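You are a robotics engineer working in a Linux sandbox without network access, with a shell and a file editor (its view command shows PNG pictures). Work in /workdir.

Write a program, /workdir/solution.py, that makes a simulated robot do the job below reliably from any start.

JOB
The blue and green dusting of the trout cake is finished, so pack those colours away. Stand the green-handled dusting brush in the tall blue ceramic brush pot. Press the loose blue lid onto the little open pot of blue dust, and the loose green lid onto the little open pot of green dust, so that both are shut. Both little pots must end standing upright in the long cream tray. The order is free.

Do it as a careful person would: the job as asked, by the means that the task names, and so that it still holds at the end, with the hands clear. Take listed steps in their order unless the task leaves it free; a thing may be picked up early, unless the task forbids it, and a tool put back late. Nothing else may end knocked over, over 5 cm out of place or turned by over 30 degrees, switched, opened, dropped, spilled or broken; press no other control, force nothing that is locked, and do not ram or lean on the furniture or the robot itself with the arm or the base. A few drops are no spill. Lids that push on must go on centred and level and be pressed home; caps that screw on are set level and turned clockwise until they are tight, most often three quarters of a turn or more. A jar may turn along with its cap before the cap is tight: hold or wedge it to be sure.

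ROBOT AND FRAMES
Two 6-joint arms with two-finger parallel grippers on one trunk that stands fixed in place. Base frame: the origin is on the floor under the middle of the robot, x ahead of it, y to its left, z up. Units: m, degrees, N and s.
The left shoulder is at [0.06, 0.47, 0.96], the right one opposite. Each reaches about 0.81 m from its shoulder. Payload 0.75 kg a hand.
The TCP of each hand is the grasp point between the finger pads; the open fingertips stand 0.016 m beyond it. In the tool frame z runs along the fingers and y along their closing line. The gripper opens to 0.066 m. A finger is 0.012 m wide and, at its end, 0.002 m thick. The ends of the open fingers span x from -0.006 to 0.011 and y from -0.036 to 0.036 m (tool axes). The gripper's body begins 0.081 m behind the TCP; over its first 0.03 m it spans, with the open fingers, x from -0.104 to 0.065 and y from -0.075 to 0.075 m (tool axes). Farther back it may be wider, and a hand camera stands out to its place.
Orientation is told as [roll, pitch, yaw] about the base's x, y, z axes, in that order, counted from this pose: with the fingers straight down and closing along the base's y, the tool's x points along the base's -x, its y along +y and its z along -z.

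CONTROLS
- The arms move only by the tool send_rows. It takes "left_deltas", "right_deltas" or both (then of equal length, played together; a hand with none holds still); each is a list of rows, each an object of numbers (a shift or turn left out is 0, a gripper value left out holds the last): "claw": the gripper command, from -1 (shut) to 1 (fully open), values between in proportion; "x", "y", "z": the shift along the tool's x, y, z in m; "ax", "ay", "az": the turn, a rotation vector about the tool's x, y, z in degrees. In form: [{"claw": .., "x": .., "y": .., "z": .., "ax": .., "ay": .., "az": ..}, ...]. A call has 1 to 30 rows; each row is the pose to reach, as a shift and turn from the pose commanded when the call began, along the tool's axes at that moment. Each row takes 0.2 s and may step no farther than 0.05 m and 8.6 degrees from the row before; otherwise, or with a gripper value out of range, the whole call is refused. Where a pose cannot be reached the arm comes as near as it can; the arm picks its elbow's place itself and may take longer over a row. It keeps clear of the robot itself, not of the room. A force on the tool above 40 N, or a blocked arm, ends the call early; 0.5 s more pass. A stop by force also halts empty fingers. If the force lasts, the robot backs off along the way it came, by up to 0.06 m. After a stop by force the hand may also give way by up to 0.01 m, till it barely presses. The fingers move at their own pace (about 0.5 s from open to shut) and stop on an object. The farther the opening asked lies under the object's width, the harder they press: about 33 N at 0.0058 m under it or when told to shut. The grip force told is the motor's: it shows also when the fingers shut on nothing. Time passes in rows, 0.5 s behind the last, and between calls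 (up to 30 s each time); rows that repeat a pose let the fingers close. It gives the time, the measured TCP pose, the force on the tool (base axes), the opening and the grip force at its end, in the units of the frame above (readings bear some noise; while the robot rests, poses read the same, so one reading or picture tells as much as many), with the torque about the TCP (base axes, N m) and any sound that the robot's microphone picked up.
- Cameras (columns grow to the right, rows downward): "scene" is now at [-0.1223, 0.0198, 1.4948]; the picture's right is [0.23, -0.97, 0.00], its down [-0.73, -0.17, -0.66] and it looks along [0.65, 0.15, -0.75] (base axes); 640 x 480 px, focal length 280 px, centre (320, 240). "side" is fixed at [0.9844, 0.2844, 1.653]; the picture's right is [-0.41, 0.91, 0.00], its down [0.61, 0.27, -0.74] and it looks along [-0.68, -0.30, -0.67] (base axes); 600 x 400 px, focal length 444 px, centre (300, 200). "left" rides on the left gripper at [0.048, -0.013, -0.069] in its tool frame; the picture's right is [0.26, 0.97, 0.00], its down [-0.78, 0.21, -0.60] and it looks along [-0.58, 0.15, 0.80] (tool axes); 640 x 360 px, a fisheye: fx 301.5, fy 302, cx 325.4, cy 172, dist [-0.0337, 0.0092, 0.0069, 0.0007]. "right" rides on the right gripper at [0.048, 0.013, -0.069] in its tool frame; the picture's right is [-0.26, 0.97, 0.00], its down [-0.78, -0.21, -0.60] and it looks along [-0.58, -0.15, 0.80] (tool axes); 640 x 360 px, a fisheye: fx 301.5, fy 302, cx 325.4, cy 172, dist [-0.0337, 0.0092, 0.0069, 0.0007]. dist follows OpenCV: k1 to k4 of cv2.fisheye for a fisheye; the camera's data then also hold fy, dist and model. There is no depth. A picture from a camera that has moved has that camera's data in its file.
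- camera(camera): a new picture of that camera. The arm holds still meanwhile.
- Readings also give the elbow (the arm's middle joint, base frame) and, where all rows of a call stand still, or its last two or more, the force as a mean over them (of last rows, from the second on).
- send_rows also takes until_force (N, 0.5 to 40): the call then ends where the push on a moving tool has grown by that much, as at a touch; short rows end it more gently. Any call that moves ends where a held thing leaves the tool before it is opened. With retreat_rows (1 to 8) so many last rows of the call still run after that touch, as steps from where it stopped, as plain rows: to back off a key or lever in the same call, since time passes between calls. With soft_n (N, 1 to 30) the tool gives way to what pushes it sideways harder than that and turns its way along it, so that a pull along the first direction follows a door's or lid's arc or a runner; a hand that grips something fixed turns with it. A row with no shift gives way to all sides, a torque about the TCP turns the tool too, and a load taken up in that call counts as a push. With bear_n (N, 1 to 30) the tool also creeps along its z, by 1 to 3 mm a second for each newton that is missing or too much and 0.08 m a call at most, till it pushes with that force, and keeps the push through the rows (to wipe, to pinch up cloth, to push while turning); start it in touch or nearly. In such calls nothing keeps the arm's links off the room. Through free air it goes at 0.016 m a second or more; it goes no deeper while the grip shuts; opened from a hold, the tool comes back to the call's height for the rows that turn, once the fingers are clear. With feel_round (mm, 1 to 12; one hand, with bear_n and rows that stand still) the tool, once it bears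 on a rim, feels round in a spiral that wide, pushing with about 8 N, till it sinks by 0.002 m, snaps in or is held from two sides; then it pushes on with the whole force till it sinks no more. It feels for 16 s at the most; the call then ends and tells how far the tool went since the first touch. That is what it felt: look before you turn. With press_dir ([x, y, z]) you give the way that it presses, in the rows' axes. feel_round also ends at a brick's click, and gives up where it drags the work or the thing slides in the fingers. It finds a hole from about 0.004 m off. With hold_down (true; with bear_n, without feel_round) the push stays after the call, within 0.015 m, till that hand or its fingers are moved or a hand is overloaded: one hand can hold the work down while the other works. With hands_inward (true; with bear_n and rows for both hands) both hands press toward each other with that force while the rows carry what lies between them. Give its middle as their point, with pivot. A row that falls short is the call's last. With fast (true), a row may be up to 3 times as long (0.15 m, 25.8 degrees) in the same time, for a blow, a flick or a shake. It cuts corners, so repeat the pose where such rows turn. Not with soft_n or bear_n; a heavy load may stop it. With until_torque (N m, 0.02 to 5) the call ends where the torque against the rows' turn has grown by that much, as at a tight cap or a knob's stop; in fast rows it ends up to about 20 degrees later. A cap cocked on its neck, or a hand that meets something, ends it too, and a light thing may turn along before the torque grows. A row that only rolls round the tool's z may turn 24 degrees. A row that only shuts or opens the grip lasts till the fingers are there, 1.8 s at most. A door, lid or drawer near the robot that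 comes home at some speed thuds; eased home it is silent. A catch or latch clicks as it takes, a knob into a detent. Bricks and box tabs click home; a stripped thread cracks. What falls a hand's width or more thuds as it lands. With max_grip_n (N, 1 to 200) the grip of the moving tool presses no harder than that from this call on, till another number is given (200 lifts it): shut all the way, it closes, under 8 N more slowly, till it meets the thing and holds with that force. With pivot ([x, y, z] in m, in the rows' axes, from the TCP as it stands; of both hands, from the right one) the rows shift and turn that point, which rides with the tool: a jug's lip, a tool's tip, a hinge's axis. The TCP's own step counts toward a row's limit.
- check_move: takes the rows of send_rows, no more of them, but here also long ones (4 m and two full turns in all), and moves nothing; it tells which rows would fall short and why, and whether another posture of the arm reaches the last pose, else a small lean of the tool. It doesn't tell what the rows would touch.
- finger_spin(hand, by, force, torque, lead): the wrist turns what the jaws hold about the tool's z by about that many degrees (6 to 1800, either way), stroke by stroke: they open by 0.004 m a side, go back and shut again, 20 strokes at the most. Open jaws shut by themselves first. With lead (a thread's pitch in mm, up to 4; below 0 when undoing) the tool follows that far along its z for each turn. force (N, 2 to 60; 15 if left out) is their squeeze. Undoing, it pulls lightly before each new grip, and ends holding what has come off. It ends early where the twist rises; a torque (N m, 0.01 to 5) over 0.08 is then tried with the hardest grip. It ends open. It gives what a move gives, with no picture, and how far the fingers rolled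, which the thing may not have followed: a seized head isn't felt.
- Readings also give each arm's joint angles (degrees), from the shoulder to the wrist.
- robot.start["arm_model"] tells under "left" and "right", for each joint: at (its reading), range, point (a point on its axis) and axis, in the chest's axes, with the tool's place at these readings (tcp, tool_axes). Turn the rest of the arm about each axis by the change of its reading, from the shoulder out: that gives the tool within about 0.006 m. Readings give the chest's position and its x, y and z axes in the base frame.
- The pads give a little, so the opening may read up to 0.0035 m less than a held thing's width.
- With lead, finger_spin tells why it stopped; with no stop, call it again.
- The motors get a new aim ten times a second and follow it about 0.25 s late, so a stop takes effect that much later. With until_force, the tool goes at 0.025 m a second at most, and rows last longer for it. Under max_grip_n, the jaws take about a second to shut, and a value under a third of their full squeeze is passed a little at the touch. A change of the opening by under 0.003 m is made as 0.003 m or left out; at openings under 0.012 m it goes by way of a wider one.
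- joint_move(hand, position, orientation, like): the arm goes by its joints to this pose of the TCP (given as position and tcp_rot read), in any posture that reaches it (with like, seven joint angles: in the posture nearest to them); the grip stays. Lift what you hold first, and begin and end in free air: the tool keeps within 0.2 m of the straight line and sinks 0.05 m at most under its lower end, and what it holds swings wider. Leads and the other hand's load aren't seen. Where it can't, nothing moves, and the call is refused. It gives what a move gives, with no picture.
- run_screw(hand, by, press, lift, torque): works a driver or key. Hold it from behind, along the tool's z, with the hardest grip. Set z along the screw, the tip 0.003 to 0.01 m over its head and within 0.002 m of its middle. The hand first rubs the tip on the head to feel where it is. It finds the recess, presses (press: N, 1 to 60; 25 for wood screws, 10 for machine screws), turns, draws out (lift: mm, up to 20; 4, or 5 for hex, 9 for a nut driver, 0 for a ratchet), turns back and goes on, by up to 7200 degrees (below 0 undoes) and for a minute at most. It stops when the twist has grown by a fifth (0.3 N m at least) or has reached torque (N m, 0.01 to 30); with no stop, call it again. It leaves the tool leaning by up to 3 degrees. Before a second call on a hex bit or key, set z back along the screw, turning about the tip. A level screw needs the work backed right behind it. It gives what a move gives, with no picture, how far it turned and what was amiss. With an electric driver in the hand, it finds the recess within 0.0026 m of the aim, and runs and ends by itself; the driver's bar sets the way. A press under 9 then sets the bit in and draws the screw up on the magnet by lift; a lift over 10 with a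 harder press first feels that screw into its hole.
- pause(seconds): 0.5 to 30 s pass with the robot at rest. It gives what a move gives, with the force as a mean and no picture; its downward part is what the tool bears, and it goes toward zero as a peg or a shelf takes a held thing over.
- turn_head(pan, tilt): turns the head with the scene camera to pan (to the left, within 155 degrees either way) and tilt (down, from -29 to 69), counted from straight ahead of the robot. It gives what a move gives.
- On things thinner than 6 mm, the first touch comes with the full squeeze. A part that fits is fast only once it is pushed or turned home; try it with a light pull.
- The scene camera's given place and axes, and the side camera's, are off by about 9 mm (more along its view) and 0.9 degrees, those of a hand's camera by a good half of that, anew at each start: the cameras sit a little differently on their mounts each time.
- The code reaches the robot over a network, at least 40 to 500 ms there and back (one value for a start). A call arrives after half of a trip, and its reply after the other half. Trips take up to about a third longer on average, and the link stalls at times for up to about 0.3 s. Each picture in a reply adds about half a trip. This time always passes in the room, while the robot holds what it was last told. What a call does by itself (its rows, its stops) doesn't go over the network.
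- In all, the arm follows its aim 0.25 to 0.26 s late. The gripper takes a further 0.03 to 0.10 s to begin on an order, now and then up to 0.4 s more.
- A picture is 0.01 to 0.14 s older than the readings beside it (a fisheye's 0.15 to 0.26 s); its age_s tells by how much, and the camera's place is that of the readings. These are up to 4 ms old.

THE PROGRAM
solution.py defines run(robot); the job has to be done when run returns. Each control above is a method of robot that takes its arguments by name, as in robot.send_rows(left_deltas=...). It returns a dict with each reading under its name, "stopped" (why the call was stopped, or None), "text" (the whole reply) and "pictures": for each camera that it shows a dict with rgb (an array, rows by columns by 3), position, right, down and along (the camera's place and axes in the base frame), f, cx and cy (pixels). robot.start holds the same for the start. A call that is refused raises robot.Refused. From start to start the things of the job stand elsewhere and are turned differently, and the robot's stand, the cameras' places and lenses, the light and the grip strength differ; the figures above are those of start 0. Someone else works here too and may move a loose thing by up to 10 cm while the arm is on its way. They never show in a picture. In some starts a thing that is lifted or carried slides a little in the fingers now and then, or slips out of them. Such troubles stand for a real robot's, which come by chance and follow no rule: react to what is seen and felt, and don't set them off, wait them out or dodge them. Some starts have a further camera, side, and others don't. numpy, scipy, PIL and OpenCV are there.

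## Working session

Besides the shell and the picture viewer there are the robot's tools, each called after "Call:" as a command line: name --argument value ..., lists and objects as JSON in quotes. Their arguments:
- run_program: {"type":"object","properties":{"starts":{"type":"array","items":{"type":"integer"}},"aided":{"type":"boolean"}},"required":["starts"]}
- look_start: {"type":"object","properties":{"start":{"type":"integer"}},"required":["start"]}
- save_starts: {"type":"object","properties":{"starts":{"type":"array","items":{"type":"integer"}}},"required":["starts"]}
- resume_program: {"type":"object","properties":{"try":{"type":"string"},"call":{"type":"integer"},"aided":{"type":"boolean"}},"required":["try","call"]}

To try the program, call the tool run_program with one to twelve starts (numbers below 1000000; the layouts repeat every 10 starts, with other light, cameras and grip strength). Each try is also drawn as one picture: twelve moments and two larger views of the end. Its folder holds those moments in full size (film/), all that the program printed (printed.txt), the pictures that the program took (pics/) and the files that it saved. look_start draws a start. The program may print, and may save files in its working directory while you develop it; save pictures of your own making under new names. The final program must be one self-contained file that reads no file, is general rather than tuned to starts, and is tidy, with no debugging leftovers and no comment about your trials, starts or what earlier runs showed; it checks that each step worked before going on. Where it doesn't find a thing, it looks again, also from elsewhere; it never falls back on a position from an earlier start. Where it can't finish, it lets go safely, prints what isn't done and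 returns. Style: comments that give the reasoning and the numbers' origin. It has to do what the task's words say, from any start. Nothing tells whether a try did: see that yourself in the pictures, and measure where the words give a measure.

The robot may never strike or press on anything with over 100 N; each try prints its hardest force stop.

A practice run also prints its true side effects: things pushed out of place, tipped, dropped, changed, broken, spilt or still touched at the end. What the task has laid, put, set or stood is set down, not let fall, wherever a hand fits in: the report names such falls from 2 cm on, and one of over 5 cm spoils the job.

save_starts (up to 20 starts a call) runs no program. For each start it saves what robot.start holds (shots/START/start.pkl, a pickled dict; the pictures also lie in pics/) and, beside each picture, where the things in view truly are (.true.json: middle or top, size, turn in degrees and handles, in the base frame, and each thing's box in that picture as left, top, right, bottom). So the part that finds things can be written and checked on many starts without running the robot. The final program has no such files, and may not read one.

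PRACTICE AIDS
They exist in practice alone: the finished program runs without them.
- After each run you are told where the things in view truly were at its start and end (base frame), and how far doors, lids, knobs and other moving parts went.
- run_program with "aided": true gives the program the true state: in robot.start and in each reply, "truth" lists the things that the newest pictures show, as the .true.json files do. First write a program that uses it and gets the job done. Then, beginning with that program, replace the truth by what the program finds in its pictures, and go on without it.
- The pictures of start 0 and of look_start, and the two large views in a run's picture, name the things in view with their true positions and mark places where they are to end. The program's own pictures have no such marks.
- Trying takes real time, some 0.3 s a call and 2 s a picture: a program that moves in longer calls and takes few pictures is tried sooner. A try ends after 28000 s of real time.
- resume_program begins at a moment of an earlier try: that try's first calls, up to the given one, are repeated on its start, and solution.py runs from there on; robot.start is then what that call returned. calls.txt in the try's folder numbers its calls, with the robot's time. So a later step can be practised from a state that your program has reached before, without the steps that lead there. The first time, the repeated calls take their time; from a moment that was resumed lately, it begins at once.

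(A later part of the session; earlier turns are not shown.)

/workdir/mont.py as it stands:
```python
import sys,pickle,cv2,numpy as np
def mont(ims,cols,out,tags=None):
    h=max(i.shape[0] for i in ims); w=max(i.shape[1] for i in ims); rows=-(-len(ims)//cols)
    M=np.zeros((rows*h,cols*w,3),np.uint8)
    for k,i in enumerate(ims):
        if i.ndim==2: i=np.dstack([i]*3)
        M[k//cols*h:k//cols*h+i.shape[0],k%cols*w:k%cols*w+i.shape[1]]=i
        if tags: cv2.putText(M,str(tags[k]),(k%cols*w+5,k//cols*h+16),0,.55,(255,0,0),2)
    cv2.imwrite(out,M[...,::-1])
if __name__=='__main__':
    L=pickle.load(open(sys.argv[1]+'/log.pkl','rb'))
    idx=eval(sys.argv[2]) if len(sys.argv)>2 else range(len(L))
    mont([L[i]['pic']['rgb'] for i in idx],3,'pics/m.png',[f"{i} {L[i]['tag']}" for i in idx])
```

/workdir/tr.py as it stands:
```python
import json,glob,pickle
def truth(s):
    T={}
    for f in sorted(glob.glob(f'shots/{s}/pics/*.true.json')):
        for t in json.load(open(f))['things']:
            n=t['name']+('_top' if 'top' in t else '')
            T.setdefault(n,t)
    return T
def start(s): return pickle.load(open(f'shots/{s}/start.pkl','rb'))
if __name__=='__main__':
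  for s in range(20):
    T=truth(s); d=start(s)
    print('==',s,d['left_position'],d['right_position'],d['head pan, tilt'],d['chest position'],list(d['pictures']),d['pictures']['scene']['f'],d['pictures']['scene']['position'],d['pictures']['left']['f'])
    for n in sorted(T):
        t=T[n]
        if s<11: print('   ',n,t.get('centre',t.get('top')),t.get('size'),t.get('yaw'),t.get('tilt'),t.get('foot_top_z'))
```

```bash
cd /workdir && cat src/c_calib.py src/d_small.py src/e_big.py
```

```text
# ---------------------------------------------------------------------------- calibration

# The three straight edges in a finger's outline, measured in the hand cameras' pictures: from, to
# (mm in the tool frame, y counted from half the opening), samples, and the side where the room is.
FINGER_EDGES = [((-2.36, 0.0, 16.3), (-22.65, 5.64, -40.0), 24, 1),
                ((-2.36, 0.0, 16.3), (7.54, 0.0, 16.25), 6, -1),
                ((7.54, 1.93, 16.25), (13.78, 15.65, -15.0), 16, -1)]


def finger_outline(opening):
    """Points on both fingers' edges, points a little farther along, and the room's side."""
    points, ahead, sides = [], [], []
    for finger in (-1, 1):
        for start, end, count, side in FINGER_EDGES:
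            start, end = ((np.array(p) / 1000 + [0, opening / 2, 0]) * [1, finger, 1] for p in (start, end))
            along = unit(end - start)
            points.append(np.linspace(start + along * 0.002, end - along * 0.002, count))
            ahead.append(points[-1] + along * 0.0005)
            sides.append(np.full(count, -side * finger))
    return np.concatenate(points), np.concatenate(ahead), np.concatenate(sides)


def finger_pixels(arm, view, mount):
    """The fingers' outline in a picture, with normals that point into the room."""
    points, ahead, sides = finger_outline(view.opening)
    view.axes, view.place = arm.camera_on_tool(mount)
    pixels = view.project(points)
    return pixels, unit(view.project(ahead) - pixels)[:, ::-1] * [1, -1] * sides[:, None]


def mask_fingers(arm, view):
    """Mark the wedge that each finger hides, and the corners outside the lens's circle."""
    height, width = view.clear.shape
    view.clear[:] = 1
    for outline in finger_pixels(arm, view, arm.mount)[0].reshape(2, -1, 2):
        pad, end, back = np.split(outline, np.cumsum([edge[2] for edge in FINGER_EDGES[:2]]))
        side = -width if back[-1, 0] < end[0, 0] else 2 * width
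        foot = pad[-1] + unit(pad[-1] - pad[0]) * height
        # The knuckle stands out by up to 25 px over the end of the finger's back.
        wedge = np.r_[[foot], pad[::-1], end, back, [back[-1] - [0, 25], [side, back[-1, 1] - 25], [side, foot[1]]]]
        cv2.fillPoly(view.clear, [np.round(wedge).astype(np.int32)], 0)
    rows, columns = np.ogrid[:height, :width]
    view.clear[np.hypot(columns - view.middle[0], rows - view.middle[1]) > 318] = 0
    view.clear = cv2.erode(view.clear, np.ones((7, 7), np.uint8))


def calibrate_mount(arm, views):
    """Find how the camera sits on the hand from where it sees the fingers."""
    greys = [np.exp(view.log).mean(2) for view in views]
    span = np.arange(-15, 15.1, 1.25) / 1000  # the mount is off by some 5 mm, most along the view
    shifts = np.stack(np.meshgrid(span, span, span), -1).reshape(-1, 3)
    contrast = 0
    for view, grey in list(zip(views, greys))[:3]:
        _, normals = finger_pixels(arm, view, np.zeros(6))
        pixels = view.project(finger_outline(view.opening)[0] - shifts[:, None])
        grey = np.minimum(cv2.GaussianBlur(grey, (0, 0), 1.5), 110)  # all that is not black counts alike
        contrast += (sample(grey, pixels + 2 * normals) - sample(grey, pixels - 2 * normals)).sum(1)
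    mount = np.r_[shifts[contrast.argmax()] * 1000, 0, 0, 0]

    def misses(mount, found):
        out = [mount / [5, 5, 5, 0.4, 0.4, 0.4]]
        for view, (edges, rise) in zip(views, found):
            pixels, normals = finger_pixels(arm, view, mount)
            out.append(tamed(((pixels - edges) * normals).sum(1)[rise > 25] / (reach / 5)))
        return np.concatenate(out)

    for reach in (6, 3, 2):
        found = [rising_edges(grey, *finger_pixels(arm, view, mount), reach) for view, grey in zip(views, greys)]
        mount = least_squares(misses, mount, args=(found,), max_nfev=12).x
    arm.mount = mount


def matched_rays(views):
    """Features that two pictures share: the pictures' numbers and the rays in each camera."""
    sift = cv2.SIFT_create(1500, contrastThreshold=0.012)
    features, pairs, rays = [], [], []
    for number, view in enumerate(views):
        keys, looks = sift.detectAndCompute(cv2.cvtColor(view.rgb, cv2.COLOR_RGB2GRAY), view.clear.astype(np.uint8))
        if len(keys) < 10:
            continue
        looks = np.sqrt(looks / looks.sum(1, keepdims=True))
        own = view.own_rays(np.array([key.pt for key in keys]) - 0.25)  # SIFT's upsampling adds 0.25 px
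        for other, other_looks, other_rays in features:
            unlike = 1 - looks @ other_looks.T
            best, two = unlike.argmin(1), np.partition(unlike, 1, axis=1)
            sure = (two[:, 0] < 0.6 * two[:, 1]) & (unlike.argmin(0)[best] == np.arange(len(best)))
            pairs += [(number, other)] * sure.sum()
            rays += list(zip(own[sure], other_rays[best[sure]]))
        features.append((number, looks, own))
    return np.array(pairs), np.array(rays)


def crossings(cameras, rays, focal):
    """How far (px) pairs of rays miss each other; the height where they meet, and its error per px."""
    a, b = np.einsum("npij,npj->pni", cameras[..., :3], rays)
    base, normal = cameras[:, 1, :, 3] - cameras[:, 0, :, 3], np.cross(a, b)
    across_a, across_b = np.cross(base, a), np.cross(base, b)
    miss = (across_a * b).sum(1) / np.sqrt((across_a ** 2 + across_b ** 2).sum(1) + 1e-12)
    sine = np.linalg.norm(normal, axis=1) + 1e-9
    depth = (across_b * normal).sum(1) / sine ** 2
    return np.array([miss * focal, cameras[:, 0, 2, 3] + depth * a[:, 2], abs(depth) / sine / focal + 1e-6])


# Sigmas of the six joints' errors and of the hand's two tilts: the lasting part, and the play from
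# pose to pose. The waist's offset only turns the whole scene, so each arm keeps to what it saw itself.
OFFSET_SIGMAS = np.radians([0, 0.7, 0.7, 3, 3, 3, 0.2, 0.2])
PLAY_SIGMAS = np.radians([0.04, 0.06, 0.06, 0.1, 0.1, 0.1, 0, 0])


def calibrate_joints(arm, views):
    """Find the joints' offsets, and return the worktop's height.

    With the right offsets the rays to a feature meet, and the worktop's speckles lie level.
    """
    pairs, rays = matched_rays(views)
    if len(pairs) < 100:
        raise Trouble("the hand's pictures have too little in common to calibrate the arm")
    count, focal = len(views), views[0].focal[0]
    # From the unknowns (in sigmas; the last one is the worktop's height) to each picture's eight errors.
    spread = np.c_[np.tile(np.diag(OFFSET_SIGMAS), (count, 1)), np.diag(np.tile(PLAY_SIGMAS, count)),
                   np.zeros(8 * count)].reshape(count, 8, -1)

    def cameras(errors):
        poses = []
        for view, arm.offsets in zip(views, errors):
            arm.locate(view)
            poses.append(np.c_[view.axes, view.place])
        return np.array(poses)[pairs]

    x = np.zeros(spread.shape[2])
    prior = np.diag(np.r_[np.ones(len(x) - 1), 1e-6])
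    for sigma in (20, 10, 5, 3, 2, 1, 0.7, 0.6, 0.5, 0.4, 0.4, 0.4):  # px; Gauss-Newton, ever stricter on outliers
        base = cameras(spread @ x)
        miss, height, error = now = crossings(base, rays, focal)
        slopes = np.zeros((2, len(pairs), count, 8))
        for joint in range(8):
            nudged = cameras(spread @ x + 1e-6 * np.eye(8)[joint])
            for end in (0, 1):
                mixed = base.copy()
                mixed[:, end] = nudged[:, end]
                slopes[:, np.arange(len(pairs)), pairs[:, end], joint] = (crossings(mixed, rays, focal) - now)[:2] / 1e-6
        slopes = slopes.reshape(2, len(pairs), -1) @ spread.reshape(8 * count, -1)
        slopes[1, :, -1] = -1
        on_top = (abs(miss) < 1.5) & (error < 0.01) & (abs(height - TOP_GUESS) < 0.04) & (sigma < 1)
        if sigma == 0.7:
            if on_top.sum() < 20:
                raise Trouble("the worktop was not found in the hand's pictures")
            counts, levels = np.histogram(height[on_top], 20)
            x[-1] = levels[counts.argmax():][:2].mean()
        on_top &= abs(height - x[-1]) < 0.008 * sigma + error
        misses = np.r_[miss, ((height - x[-1]) / error)[on_top]] / sigma
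        slopes = np.r_[slopes[0], (slopes[1] / error[:, None])[on_top]] / sigma
        weighted = slopes.T / (1 + misses ** 2 / 4) ** 2
        x -= np.linalg.solve(weighted @ slopes + prior, weighted @ misses + prior @ x)
    cameras(spread @ x)
    arm.offsets = OFFSET_SIGMAS * x[:8]
    return x[-1]

# ---------------------------------------------------------------------------- lids and little pots

BOARD_HEIGHT = 0.048                     # the cake board's top, on its turntable, over the worktop
LID_RADIUS, LID_HEIGHT = 0.017, 0.0052
DISC_RADIUS, DISC_HEIGHT = 0.0123, 0.0033  # the coloured disc in the clear lid
POT_RADIUS, POT_HEIGHT = 0.0145, 0.0285
DUST_HEIGHT = 0.011
SHUT_LID = 0.0248                        # a shut lid's lower edge over the pot's foot
BLUENESS = {"blue": 1, "green": -1}      # the green is an olive, so it lacks blue; board and cake do not


def tint(log, colour):
    return BLUENESS[colour] * (log[..., 2] - log[..., 1])


def lid_scores(view, colour, feet):
    """How well (0 to 1) a lid's disc over each foot point is set off from its rim, in shade and in tint."""
    spokes, centres = ring(16), feet + UP * DISC_HEIGHT
    inner, outer = (sample(view.log, view.project(centres[..., None, :] + spokes * (DISC_RADIUS + d)))
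                    for d in (-0.0016, 0.0016))
    shade = np.clip((outer - inner).mean(-1) / 0.12, -1, 1).mean(-1)
    hue = np.clip(tint(inner - outer, colour) / 0.07, -1, 1).mean(-1)
    return np.minimum(shade, hue).clip(0) * view.sees(centres)


def pot_scores(view, colour, feet):
    """How much (0 to 1) dark dust of this colour stands out over each foot point."""
    dust = np.r_[ring(6) * 0.008, [[0, 0, 0]], ring(4) * 0.007 - UP * 0.007] + UP * DUST_HEIGHT
    inside = sample(view.log, view.project(feet[..., None, :] + dust))
    around = np.median(sample(view.log, view.project(feet[..., None, :] + ring(8) * 0.026 + UP * 0.008)), -2)
    dark = np.clip((around.mean(-1)[..., None] - inside.mean(-1) - 0.3) / 0.6, 0, 1).mean(-1)
    hue = np.clip(tint(inside, colour) / 0.3, -1, 1).mean(-1)
    return np.sqrt(dark * hue.clip(0)) * view.sees(feet + UP * DUST_HEIGHT)


def shut_pot_scores(view, colour, feet):
    return (pot_scores(view, colour, feet) + lid_scores(view, colour, feet + UP * SHUT_LID)) / 2


def search(scores, views, colour, grid):
    """The best of these places, and its score in the better views: glare or a finger spoils some."""
    grid = grid.reshape(-1, 3)
    total = np.sort([scores(view, colour, grid) for view in views], axis=0)[len(views) // 3:][-3:].mean(0)
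    return grid[total.argmax()], total.max()


def arc(radius, height, first, last, count):
    return np.c_[np.full(count, radius), np.full(count, height), np.linspace(first, last, count)]


def flanks(radius, low, high, count):
    return np.array([(radius, z, angle) for z in np.linspace(low, high, count) for angle in (-84, 84)])


# Edges where a round thing is darker than what lies outside it, measured in close-ups:
# rows of radius, height over its foot, and degrees round from the side that faces the camera.
LID_OUTLINE = np.r_[arc(DISC_RADIUS, DISC_HEIGHT, 0, 350, 36), arc(0.0166, 0.0016, -85, 85, 16),
                    arc(0.0166, 0.0045, 95, 265, 16)]
POT_OUTLINE = np.r_[flanks(0.0139, 0.004, 0.018, 10), arc(0.014, 0.0002, -55, 55, 14),
                    arc(0.0126, 0.0017, -45, 45, 12), arc(POT_RADIUS, 0.0285, 90, 270, 12)]
SHUT_POT_OUTLINE = np.r_[POT_OUTLINE[POT_OUTLINE[:, 1] < 0.015], LID_OUTLINE + [0, SHUT_LID, 0]]


def outline_points(view, outline, foot, axes=np.eye(3), wider=0.0):
    angle = np.radians(bearing((view.place - foot) @ axes) + outline[:, 2])
    radius = outline[:, 0] + wider
    return foot + np.c_[radius * np.cos(angle), radius * np.sin(angle), outline[:, 1]] @ axes.T


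def outline_pixels(view, outline, foot, axes=np.eye(3)):
    pixels = view.project(outline_points(view, outline, foot, axes))
    return pixels, unit(view.project(outline_points(view, outline, foot, axes, 0.0005)) - pixels)


def fit_outline(views, outline, foot, leeway=0.005, height=0.0007, tilt=0.001):
    """Fit a round thing near foot to its edges. Returns foot, axis and the share of edges that agree.

    leeway is how far to search sideways; height (m) and tilt (radians) are the sigmas of those.
    """
    greys = [view.log.mean(2) for view in views]
    rises = np.arange(-round(2000 * height), round(2000 * height) + 1) / 1000
    shifts = (square_grid(np.zeros(3), leeway, 0.0007)[..., None, :] + rises[:, None] * UP).reshape(-1, 1, 3)
    contrast = 0
    for view, grey in zip(views, greys):
        _, normals = outline_pixels(view, outline, foot)
        pixels = view.project(outline_points(view, outline, foot) + shifts)
        rise = sample(grey, pixels + 1.5 * normals) - sample(grey, pixels - 1.5 * normals)
        contrast += (np.arcsinh(rise / 0.05) * sample(view.clear, pixels, cv2.BORDER_CONSTANT)).sum(1)

    def pose(x):
        return foot + x[:3] / 1000, Rot.from_rotvec([x[3], x[4], 0]).as_matrix()

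    def off_edge(x, found):
        return np.concatenate([((view.project(outline_points(view, outline, *pose(x))) - edges) * normals).sum(1)[good]
                               for view, (edges, normals, good) in zip(views, found)])

    def misses(x, found, sigma):
        # Neighbouring points share their errors, so each counts for a third.
        return np.r_[tamed(off_edge(x, found) / sigma) / 3, x / [20, 20, height * 1000, tilt, tilt]]

    x = np.r_[shifts[contrast.argmax(), 0] * 1000, 0, 0]
    for reach in (2, 1.5):
        found, in_sight = [], 0
        for view, grey in zip(views, greys):
            pixels, normals = outline_pixels(view, outline, *pose(x))
            edges, rise = rising_edges(grey, pixels, normals, reach)
            seen = view.sees(outline_points(view, outline, *pose(x)))
            found.append((edges, normals, seen & (rise > 0.04)))
            in_sight += seen.sum()
        x = least_squares(misses, x, args=(found, reach / 2.5), x_scale=[1, 1, 1, 0.05, 0.05], max_nfev=15).x
    return pose(x)[0], pose(x)[1][:, 2], (abs(off_edge(x, found)) < 1).sum() / max(in_sight, 30)



# ---------------------------------------------------------------------------- board, tray, brush and its pot

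# Lengths, widths and heights (m) of the things, as measured.
BOARD_SIZE = (0.508, 0.378)
TRAY_SIZE, TRAY_HEIGHT, TRAY_FLOOR = (0.215, 0.115), 0.014, 0.003
JAR_RADIUS, JAR_HEIGHT, JAR_FLOOR = 0.035, 0.105, 0.009  # "jar" is the tall brush pot
BRUSH_LENGTH, HANDLE_LENGTH, HANDLE_HEIGHT = 0.205, 0.125, 0.005


class Block:
    """A level rectangle, grown by radius, that fills the room from the worktop up to its top."""

    def __init__(self, top, yaw=0.0, size=(0.0, 0.0), radius=0.0):
        self.top, self.yaw, self.half, self.radius = top, yaw, np.array(size) / 2, radius
        self.axes = turn(UP, yaw)

    def beside(self, points):
        """How far outside its outline points lie, seen from above; negative inside."""
        out = abs((points - self.top) @ self.axes[:, :2]) - self.half
        return np.linalg.norm(out.clip(0), axis=-1) + out.max(-1).clip(None, 0) - self.radius

    def distance(self, points):
        beside, above = self.beside(points), points[..., 2] - self.top[2]
        return np.hypot(beside.clip(0), above.clip(0)) + np.maximum(beside, above).clip(None, 0)

    def hides(self, view, points):
        rays = view.place - points
        rays = rays * (self.top[2] - points[..., 2:]) / rays[..., 2:]
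        return np.any([self.beside(points + rays * share) < 0.006 for share in np.linspace(0, 1, 5)], axis=0)


def level_map(feature, views, grid, blocks=()):
    """The mean of a feature over the views that see each grid point; and whether any does."""
    total, count = 0, 0
    for view in views:
        seen = view.sees(grid)
        for block in blocks:
            seen &= ~block.hides(view, grid)
        seen = ndimage.binary_erosion(seen, iterations=2)
        if seen.any():
            total = total + feature(sample(view.log, view.project(grid)), seen) * seen[..., None]
            count = count + seen[..., None]
    if not np.any(count):
        raise Trouble("no picture shows the place")
    return np.dstack([total / np.maximum(count, 1), count > 0]).astype(np.float32)


def best_match(field, grid, stamp, reach, yaws):
    """Slide and turn a stamp (a function of its own x and y) over a map: best middle, yaw and score."""
    offsets = square_grid(np.zeros(3), reach, grid[1, 0, 0] - grid[0, 0, 0])
    field = np.pad(field, [(len(offsets) // 2,) * 2] * 2 + [(0, 0)])

    def match(yaw):
        scores = cv2.matchTemplate(field, stamp(offsets @ turn(UP, yaw)).astype(np.float32), cv2.TM_CCORR)
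        return scores.max(), yaw, scores.argmax()

    _, rough, _ = max(map(match, yaws))
    score, yaw, cell = max(map(match, rough + np.linspace(-0.75, 0.75, 7) * (yaws[1] - yaws[0])))
    return grid.reshape(-1, 3)[cell], yaw, score


def find_rectangle(views, grid, size, walled=False, blocks=(), yaws=np.arange(0, 180, 2)):
    """A pale rectangle on the beige worktop, at the grid's height, and how well (0 to 1) it shows."""
    shape, step = Block(np.zeros(3), size=size), grid[1, 0, 0] - grid[0, 0, 0]

    def edges_paleness_grooves(log, seen):
        blue = cv2.GaussianBlur(log[..., 2], (0, 0), 0.6)
        slope = np.dstack(np.gradient(blue))
        slope /= np.maximum(np.linalg.norm(slope, axis=2, keepdims=True), 0.06 if walled else 0.15)
        pale = (blue - np.percentile(blue[seen], 40)) / 0.25 - 0.4  # most of what is seen is worktop
        groove = ndimage.black_tophat(log.mean(2), 5) / 0.08 - 0.3
        return np.dstack([slope, pale.clip(0, 1), groove.clip(0, 1)])

    def stamp(points):
        # Hidden parts don't count; parts in sight that lack their edge count against. The tray is
        # told from a paper's corner by being pale inside only, and by the shade on its walls.
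        beside = shape.beside(points)
        bands = np.clip(1 - abs(beside) / step, 0, 1), beside < -0.02, abs(beside - 0.015) < 0.007, abs(beside) < 0.014
        line, inside, outside, wall = (band / band.sum() for band in bands)
        return np.dstack([unit(-np.dstack(np.gradient(beside))) * line[..., None], walled * (0.6 * inside - outside),
                          walled * 2 * wall, -0.1 * line - walled * (0.6 * inside + 0.5 * line)])

    field = level_map(edges_paleness_grooves, views, grid, blocks)
    middle, yaw, score = best_match(field, grid, stamp, np.hypot(*size) / 2 + 0.022, yaws)
    return Block(middle, yaw, size), score


def jar_scores(view, _, feet):
    """How much (0 to 1) the upper half of a blue cylinder stands out over each foot point."""
    across = unit(np.cross(feet - view.place, UP))[..., None, None, :]
    rows = feet[..., None, None, :] + UP * np.array([0.06, 0.08, 0.1])[:, None, None]
    points = rows + across * JAR_RADIUS * np.array([-1.15, -0.85, 0, 0.85, 1.15])[:, None]
    rim = feet[..., None, :] + ring(8) * (JAR_RADIUS - 0.005) + UP * JAR_HEIGHT

    def blueness(at):
        log = sample(view.log, view.project(at))
        return np.clip((log[..., 2] - log[..., 0]) / 0.25, 0, 1) * np.clip(tint(log, "blue") / 0.08, 0, 1)

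    flank = blueness(points).mean(-2)
    inside = np.minimum(flank[..., 1:4].min(-1), blueness(rim).mean(-1))
    return (inside - flank[..., ::4].mean(-1)).clip(0) * view.sees(feet + UP * 0.08)


def find_brush(views, centre, half, blocks=()):
    """The lying brush: its handle's tip, the heading of its bristles, and how well (0 to 1) it shows."""
    step = 0.002

    def ridges(log, _):
        # Top hats keep only what is thinner than 25 and 45 mm: the green handle, the brown bristles.
        green = ndimage.white_tophat(log[..., 1] - (log[..., 0] + log[..., 2]) / 2, 13)
        dark = ndimage.black_tophat(log[..., 1], 23)
        return np.dstack([np.clip(green / 0.15 - 0.3, 0, 1), np.clip(dark / 0.4 - 0.4, 0, 1)])

    def stamp(points):
        along, across = points[..., 0] + BRUSH_LENGTH / 2, abs(points[..., 1])

        def patch(first, last, width):
            inside = (along > first) & (along < last) & (across < width / 2)
            return inside / inside.sum()

        green = 0.7 * patch(0, HANDLE_LENGTH, 0.006) - 0.2 * patch(HANDLE_LENGTH, 0.16, 0.006)
        return np.dstack([green, 0.3 * patch(0.178, 0.203, 0.014), 0 * along])

    grid = square_grid(centre, half, step)
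    middle, yaw, score = best_match(level_map(ridges, views, grid, blocks), grid, stamp,
                                    BRUSH_LENGTH / 2 + step, np.arange(0, 360, 4))
    return middle - heading(yaw) * BRUSH_LENGTH / 2, yaw, score
```

```bash
cd /workdir && cat src/f_bench.py dev.py off.py
```

```text
# ---------------------------------------------------------------------------- what one arm knows of the bench

# Poses round the little pots from which the arm is calibrated: m ahead, left and over the
# worktop, then yaw and lean. They differ in every joint, so that each offset shows.
SURVEY = [(-0.20, 0.00, 0.26, 0, 0), (-0.26, 0.05, 0.28, -10, -8), (-0.16, 0.10, 0.22, -30, 10),
          (-0.13, 0.06, 0.19, -20, 22), (-0.16, 0.00, 0.19, 0, 30), (-0.13, -0.07, 0.19, 25, 22),
          (-0.18, -0.12, 0.22, 35, 5), (-0.26, -0.06, 0.19, 10, 20), (-0.17, 0.00, 0.19, 0, 0)]


def hand_points(opening):
    """Points on the two tapering fingers and on the hand's body, from the fingertips in tool axes."""
    fingers = [(x, side * (opening / 2 + y), -back) for back in np.arange(0, 0.05, 0.006) for side in (-1, 1)
               for x, y in ((-0.009 - 0.36 * back, 0.002), (-0.004, 0.002 + 0.3 * back),
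                            (0.001 + 0.2 * back, 0.002 + 0.44 * back), (0.001 + 0.2 * back, 0))]
    body = [(x, y, z) for x in np.linspace(-0.11, 0.0585, 6) for y in np.linspace(-0.075, 0.075, 7)
            for z in (-0.097, -0.127)]
    return np.array(fingers + body)


class Small:
    """A lid or a little pot: how it looks, and where its foot was last seen."""

    def __init__(self, colour, kind, foot):
        self.colour, self.foot, self.seen = colour, foot, False
        self.become(kind)

    def become(self, kind):
        self.kind = kind
        self.scores, self.outline, self.radius, self.height = {
            "lid": (lid_scores, LID_OUTLINE, LID_RADIUS, LID_HEIGHT),
            "open pot": (pot_scores, POT_OUTLINE, POT_RADIUS, POT_HEIGHT),
            "shut pot": (shut_pot_scores, SHUT_POT_OUTLINE, LID_RADIUS, SHUT_LID + LID_HEIGHT)}[kind]

    def __str__(self):
        return f"the {self.colour} {self.kind}"


class Bench:
    """Where things are, as one arm's own camera sees them; and ways among them."""

    def __init__(self, arm, spot, jar):
        self.arm = arm
        self.top = TOP_GUESS
        self.board = self.tray = None
        self.brush_up = False
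        self.jar = Block(at_height(jar, self.top + JAR_HEIGHT), radius=JAR_RADIUS)
        self.lids = {colour: Small(colour, "lid", spot) for colour in BLUENESS}
        self.pots = {colour: Small(colour, "open pot", spot) for colour in BLUENESS}
        self.load = np.zeros((0, 3))  # points on what the hand holds, like hand_points
        self.survey(spot)

    def survey(self, spot):
        """Calibrate the arm and get a first idea of where everything is."""
        arm, ahead = self.arm, self.arm.towards(spot)
        fingers, views = [], []
        for *place, yaw, lean in SURVEY:
            self.visit(at_height(spot, self.top) + turn(UP, ahead) @ place, ahead + yaw, lean, lean)
            if not views:
                for opening in (0.02, 0.045, OPEN):
                    arm.grip(opening)
                    fingers.append(arm.look())
            views.append(arm.look())
        views += self.overview(self.jar.top, 0.15) + self.overview((self.jar.top + spot) / 2, 0.1)
        calibrate_mount(arm, fingers + views[2::2])
        for view in views:
            mask_fingers(arm, view)
        self.top = calibrate_joints(arm, views)
        print('top', self.top, arm.side, np.degrees(arm.offsets).round(1), arm.mount.round(1)) #dev
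        self.survey_views = views
        self.find_board(views, spot)
        self.sight_jar(views, 0.1)
        self.sight_tray(views, spot, 0.25)
        for thing in [*self.pots.values(), *self.lids.values()]:
            foot, score = self.spot_small(thing, views, spot, 0.2)
            if score > 0.35:
                thing.foot, thing.seen = foot, True

    # Room to move

    def blocks(self, ignored=()):
        blocks = [Block(UP * self.top, size=(4, 4)), self.jar]
        if self.brush_up:
            blocks.append(Block(at_height(self.jar.top, self.top + BRUSH_LENGTH), radius=0.08))
        if self.board:
            # The trout's body lies along the middle of its board and is 0.08 m high.
            blocks += [self.board, Block(self.board.top + UP * 0.08, self.board.yaw, (0.18, 0), 0.06)]
        if self.tray:
            for axis, size in ((0, (0, TRAY_SIZE[1])), (1, (TRAY_SIZE[0], 0))):
                wall = self.tray.axes[:, axis] * (self.tray.half[axis] - 0.003)
                blocks += [Block(self.tray.top + side * wall, self.tray.yaw, size, 0.003) for side in (-1, 1)]
        return blocks + [Block(thing.foot + UP * thing.height, radius=thing.radius)
                         for thing in [*self.pots.values(), *self.lids.values()] if thing.seen and thing not in ignored]

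    def clearance(self, poses, opening=None, ignored=()):
        """The least distance from the hand and its load to anything else, at each (tip, axes)."""
        own = np.r_[hand_points(opening or self.arm.opening), self.load]
        points = np.array([tip + own @ axes.T for tip, axes, *_ in poses])
        return np.min([block.distance(points) for block in self.blocks(ignored)], axis=(0, 2))

    def on_surface(self, points):
        """The points, set on the board, the tray's floor or the worktop."""
        z = np.full(points.shape[:-1], self.top)
        if self.tray:
            z[self.tray.beside(points) < 0] += TRAY_FLOOR
        z[self.board.beside(points) < 0] = self.board.top[2]
        return points * [1, 1, 0] + UP * z[..., None]

    def travel(self, tip, axes):
        """Go to a pose by the lowest way that is clear, so that what slips has not far to fall."""
        arm = self.arm
        goal = arm.solve(tip, axes)
        if goal is None:
            raise Trouble(f"{np.round(tip, 3)} is out of the {arm.side} arm's reach")
        rooms = self.clearance([(arm.tip, arm.axes), (tip, axes)])
        low, high = sorted([arm.tip[2], tip[2]])
        for z in np.r_[low, high + np.arange(0, 0.2, 0.015)]:
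            over_start, over_goal = arm.raised(arm.joints, max(z - arm.tip[2], 0)), arm.raised(goal, max(z - tip[2], 0))
            path = arm.swing(over_start, over_goal, 0.015)
            if self.clearance([arm.true_pose(joints) for joints in path]).min() > min(0.01, *rooms - 0.001):
                break
        stops = [arm.joints, over_start, over_goal, goal]
        arm.follow([joints for a, b in zip(stops, stops[1:]) if (a != b).any() for joints in arm.swing(a, b, 0.025)], True)

    def visit(self, tip, yaw, lean, most_lean):
        """Go near a pose for a look: as high as the things below need, as leaning and near as the reach needs."""
        for _ in range(150):
            axes = hand_axes(yaw, lean)
            if self.clearance([(tip, axes)])[0] < 0.02:
                tip = tip + UP * 0.005
            elif self.arm.solve(tip, axes) is not None:
                break
            elif lean < most_lean:
                lean += 2
            else:
                tip = tip + heading(self.arm.towards(tip)) * 0.01 * np.sign(0.17 - apart(tip, self.arm.shoulder))
        self.travel(tip, axes)

    # Looking

    def overview(self, spot, half):
        """Pictures from above of all within half of a spot; the fingers hide another part in each."""
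        views = []
        for side in (-1, 0, 1):
            yaw = self.arm.towards(spot) + 25 * side
            self.visit(spot + turn(UP, yaw) @ [-0.1 - half / 2, -half / 2 * side, 0.12 + half / 2], yaw, 0, 10)
            views.append(self.arm.look())
        return views

    def close_ups(self, spot):
        """Three pictures from near by and far round, since the lamp glares in one direction."""
        views = []
        for aside in (-25, 5, 35):
            yaw = self.arm.towards(spot) + aside
            self.visit(spot - heading(yaw) * 0.05 + UP * 0.075, yaw, 12, 36)
            views.append(self.arm.look())
        return views

    def find_board(self, views, near):
        """Coarsely at first, since its far edges may seem to lie a centimetre off."""
        near = at_height(near, self.top + BOARD_HEIGHT)
        board, score = find_rectangle(views, square_grid(near, 0.56, 0.008), BOARD_SIZE)
        print('board', mm(board.top), board.yaw, round(score, 2)) #dev
        if score < 0.15:
            raise Trouble("the cake board was not found")
        self.board, score = find_rectangle(views, square_grid((near + board.top) / 2, 0.27, 0.003), BOARD_SIZE,
                                       yaws=board.yaw + np.arange(-4, 5))
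        print('board', mm(self.board.top), self.board.yaw, round(score, 2)) #dev

    def spot_small(self, thing, views, near, half):
        grid = self.on_surface(square_grid(near, half, 0.002).reshape(-1, 3))
        free = self.jar.beside(grid) > 0.01
        for pot in self.pots.values():
            if pot.seen and pot is not thing:
                free &= apart(grid, pot.foot) > 0.02
        foot, score = search(thing.scores, views, thing.colour, grid[free])
        print('  spot', thing, half, mm(foot), round(score, 2)) #dev
        return foot, score

    def sight(self, thing, views, near):
        """Find a small thing near a place in close pictures. Tells whether it is there."""
        foot, score = self.spot_small(thing, views, near, 0.03)
        foot, _, share = fit_outline(views, thing.outline, foot, 0.007, 0.002)
        print('  fit', thing, mm(foot), round(share, 2), 'view', views[0].n) #dev
        if score > 0.35 and share > 0.45:
            thing.foot, thing.seen = foot, True
            return True
        return False

    def locate(self, thing):
        """Look closely where a small thing was last seen; if it is gone, search ever wider."""
        near = thing.foot
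        for half in (0, 0.15, 0.3):
            if half:
                near, _ = self.spot_small(thing, self.overview(thing.foot, half), thing.foot, half)
            if self.sight(thing, self.close_ups(near), near):
                return
            thing.seen = False
        raise Trouble(f"{thing} was not found")

    def sight_tray(self, views, near, half):
        grid = square_grid(at_height(near, self.top + TRAY_HEIGHT), half + 0.12, 0.003)
        tray, score = find_rectangle(views, grid, TRAY_SIZE, True, [self.board, self.jar])
        print('tray', mm(tray.top), tray.yaw, round(score, 2), 'view', views[0].n) #dev
        if score > 0.2:
            self.tray = tray
        return score > 0.2

    def locate_tray(self):
        near = self.tray.top if self.tray else self.pots["blue"].foot
        for half in (0.12, 0.2, 0.3):
            views = self.overview(near, half)
            self.find_board(views, near)
            if self.sight_tray(views, near, half):
                return
        raise Trouble("the tray was not found")

    def sight_jar(self, views, half):
        foot, _ = search(jar_scores, views, None, square_grid(at_height(self.jar.top, self.top), half, 0.005))
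        foot, score = search(jar_scores, views, None, square_grid(foot, 0.008, 0.001))
        print('jar', mm(foot), round(score, 2), 'view', views[0].n) #dev
        if score > 0.3:
            self.jar = Block(foot + UP * JAR_HEIGHT, radius=JAR_RADIUS)
        return score > 0.3

    def locate_jar(self):
        """Returns the pictures that show it."""
        for half in (0.15, 0.35):
            views = self.overview(self.jar.top - UP * JAR_HEIGHT / 2, half)
            if self.sight_jar(views, half):
                return views
        raise Trouble("the brush pot was not found")



# ---- dev only
import pickle as _pk
_LOG=[]; TAG=['']
_look=Arm.look
def _look2(s):
    o=s.robot.camera(camera=s.side); pic=o['pictures'][s.side]
    class P:
        def camera(_,camera): return o
    r=s.robot; s.robot=P(); v=_look(s); s.robot=r
    import sys; f=sys._getframe(1)
    _LOG.append(dict(tag=TAG[0] or f.f_back.f_code.co_name+'.'+f.f_code.co_name,side=s.side,pic=pic,joints=s.joints,opening=s.opening,offsets=s.offsets.copy(),mount=s.mount.copy(),truth=o.get('truth'),time=s.reply['time'])); v.n=len(_LOG)-1; v.truth=things(o) if o.get('truth') else None
    return v
Arm.look=_look2
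def things(o):
    T={}
    for t in o['truth'] if isinstance(o['truth'],list) else o['truth']['things']: T[t['name']+('_top' if 'top' in t else '')]=t
    return T
def extra(o): return [l for l in o['text'].split('\n') if not l.startswith(('time:','left','right','chest','head'))]
def mm(x): return (np.asarray(x)*1e3).round(1).tolist()
def say(a,t,ref=0): print(t,'t',a.reply['time'],mm(a.tip-ref),'D',np.degrees(a.aim-a.joints).round(1).tolist(),'F',a.force.round(0).tolist(),'w',a.opening,a.reply[a.side+'_finger_force'],*extra(a.reply))
def tsay(a,c):
    if not a.reply.get('truth'): return
    T=things(a.reply); l=T.get(c+' pot lid',{}); p=T.get(c+' dust pot',{})
    if l and p: print('     TRUE lid-pot',mm((np.array(l['centre'])-p['centre'])@turn(UP,a.towards(a.tip))),l.get('tilt'),'pot',p.get('centre'),p.get('tilt'),T.get('wooden turntable',{}).get('now'))
def bsay(a):
    print('     q',np.degrees(a.joints).round())
    if not a.reply.get('truth'): return
    T=things(a.reply); print('     TRUE',T.get('dusting brush'),T.get('brush pot',{}).get('centre'))
def headshot(a):
    o=a.robot.camera(camera='scene'); _LOG.append(dict(tag='head',side='scene',pic=o['pictures']['scene'],truth=o.get('truth')))
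_run=run
def run(robot):
    try: _run(robot)
    finally: _pk.dump((_LOG,{k:v for k,v in robot.start.items() if k!='pictures'}),open('log.pkl','wb'))
import glob,pickle,time,sys
exec(''.join(open(f).read() for f in sorted(glob.glob('/workdir/src/*.py'))))
from mont import mont
from tr import truth,start
np.set_printoptions(precision=4,suppress=True,linewidth=200)
class Fake:
    def __init__(s,st): s.start=st
    def camera(s,camera): return {'pictures':{camera:s.pic}}
def old(s,side,idx):
    r=Fake(start(s)); a=Arm(r,side); L=pickle.load(open(f'runs/004_start{s}/log.pkl','rb')); V=[]
    for i in idx:
        l=L[i]; a.read({side+'_joint angles':l['q'],side+'_position':l['p'],side+'_tcp_rot':Rot.from_matrix(l['R']@FINGERS_DOWN).as_euler('xyz',degrees=True),side+'_gripper_width':l['w'],side+'_force':[0,0,0]}); r.pic=l['pic']; V.append(a.look())
    return a,V
def ortho(v,c,half,step):
    G=square_grid(c,half,step)[::-1,::-1]; return sample(v.rgb,v.project(G))*v.sees(G)[...,None]
def poly(im,uv,col,s=1,closed=True):
    cv2.polylines(im,[np.round(((uv+.5)*s-.5)*16).astype(np.int32)],closed,col,1,cv2.LINE_AA,4)
def dots(im,uv,col,s=1,r=1):
    for u in np.reshape(uv,(-1,2)): cv2.circle(im,tuple(int(x) for x in np.clip(np.round((u+.5)*s-.5),-9,9999)),r,col,-1)
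def crop(v,X,half=60,s=4,draw=()):
    c=np.round(v.project(X)).astype(int); im=cv2.warpAffine(v.rgb,np.float32([[s,0,(half-c[0])*s+(s-1)/2],[0,s,(half-c[1])*s+(s-1)/2]]),(int(2*half*s),)*2,flags=cv2.INTER_CUBIC)
    for P,col in draw: dots(im,v.project(P)-c+half,col,s)
    return np.ascontiguousarray(im[::-1,::-1])
def load(d):
    L,st=pickle.load(open(d+'/log.pkl','rb')); r=Fake(st); arms={s:Arm(r,s) for s in('left','right')}; V=[]
    for n,l in enumerate(L):
        if l['side'] in arms:
            a=arms[l['side']]; last=[k for k in L if k['side']==l['side']][-1]; a.offsets=np.r_[last['offsets'],0,0][:8]; a.mount=last['mount']; a.flange=last.get('flange',np.zeros(6)); a.joints=l['joints']; a.opening=l['opening']; r.pic=l['pic']; v=a.look(); v.arm=a; v.tip=a.tip; v.tool=a.axes
        else: v=View(l['pic'])
        v.tag=l['tag']; v.n=n; v.side=l['side']; v.time=l.get('time'); v.truth=l.get('truth'); V.append(v)
    return V
def lastrun(s=None): return sorted(glob.glob('/workdir/runs/*_start'+('*' if s is None else str(s))))[-1]
S10=[10,1,12,3,14,15,6,7,8,9]
def sv(s):
    d=f'/workdir/runs/015_start{s}'; V=load(d); return V[0],V[3:],float(open(d+'/printed.txt').read().split()[1])
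def alltruth(V):
    T={}
    for v in V:
        for t in (v.truth if isinstance(v.truth,list) else v.truth['things']): T.setdefault(t['name'],t)
    return T
def mm(x): return (np.asarray(x)*1e3).round(1).tolist()
def corners(b): return b.top+np.array([[1,1,0],[1,-1,0],[-1,-1,0],[-1,1,0]])*np.r_[b.half,0]@b.axes.T
import os
def sv(s):
    d=f'/workdir/runs/015_start{s}'; V=load(d); a=V[3].arm
    if not os.path.exists(d+'/cal.pkl'):
        H=V[1:12]; calibrate_mount(a,H[:3]+H[4::2]); top=calibrate_joints(a,H[2:]); pickle.dump((a.mount,a.offsets,a.flange,top),open(d+'/cal.pkl','wb'))
    a.mount,a.offsets,a.flange,top=pickle.load(open(d+'/cal.pkl','rb'))
    for v in V[3:]: v.clear[:]=1; mask_fingers(a,v); a.locate(v)
    return V[0],V[3:],top
```

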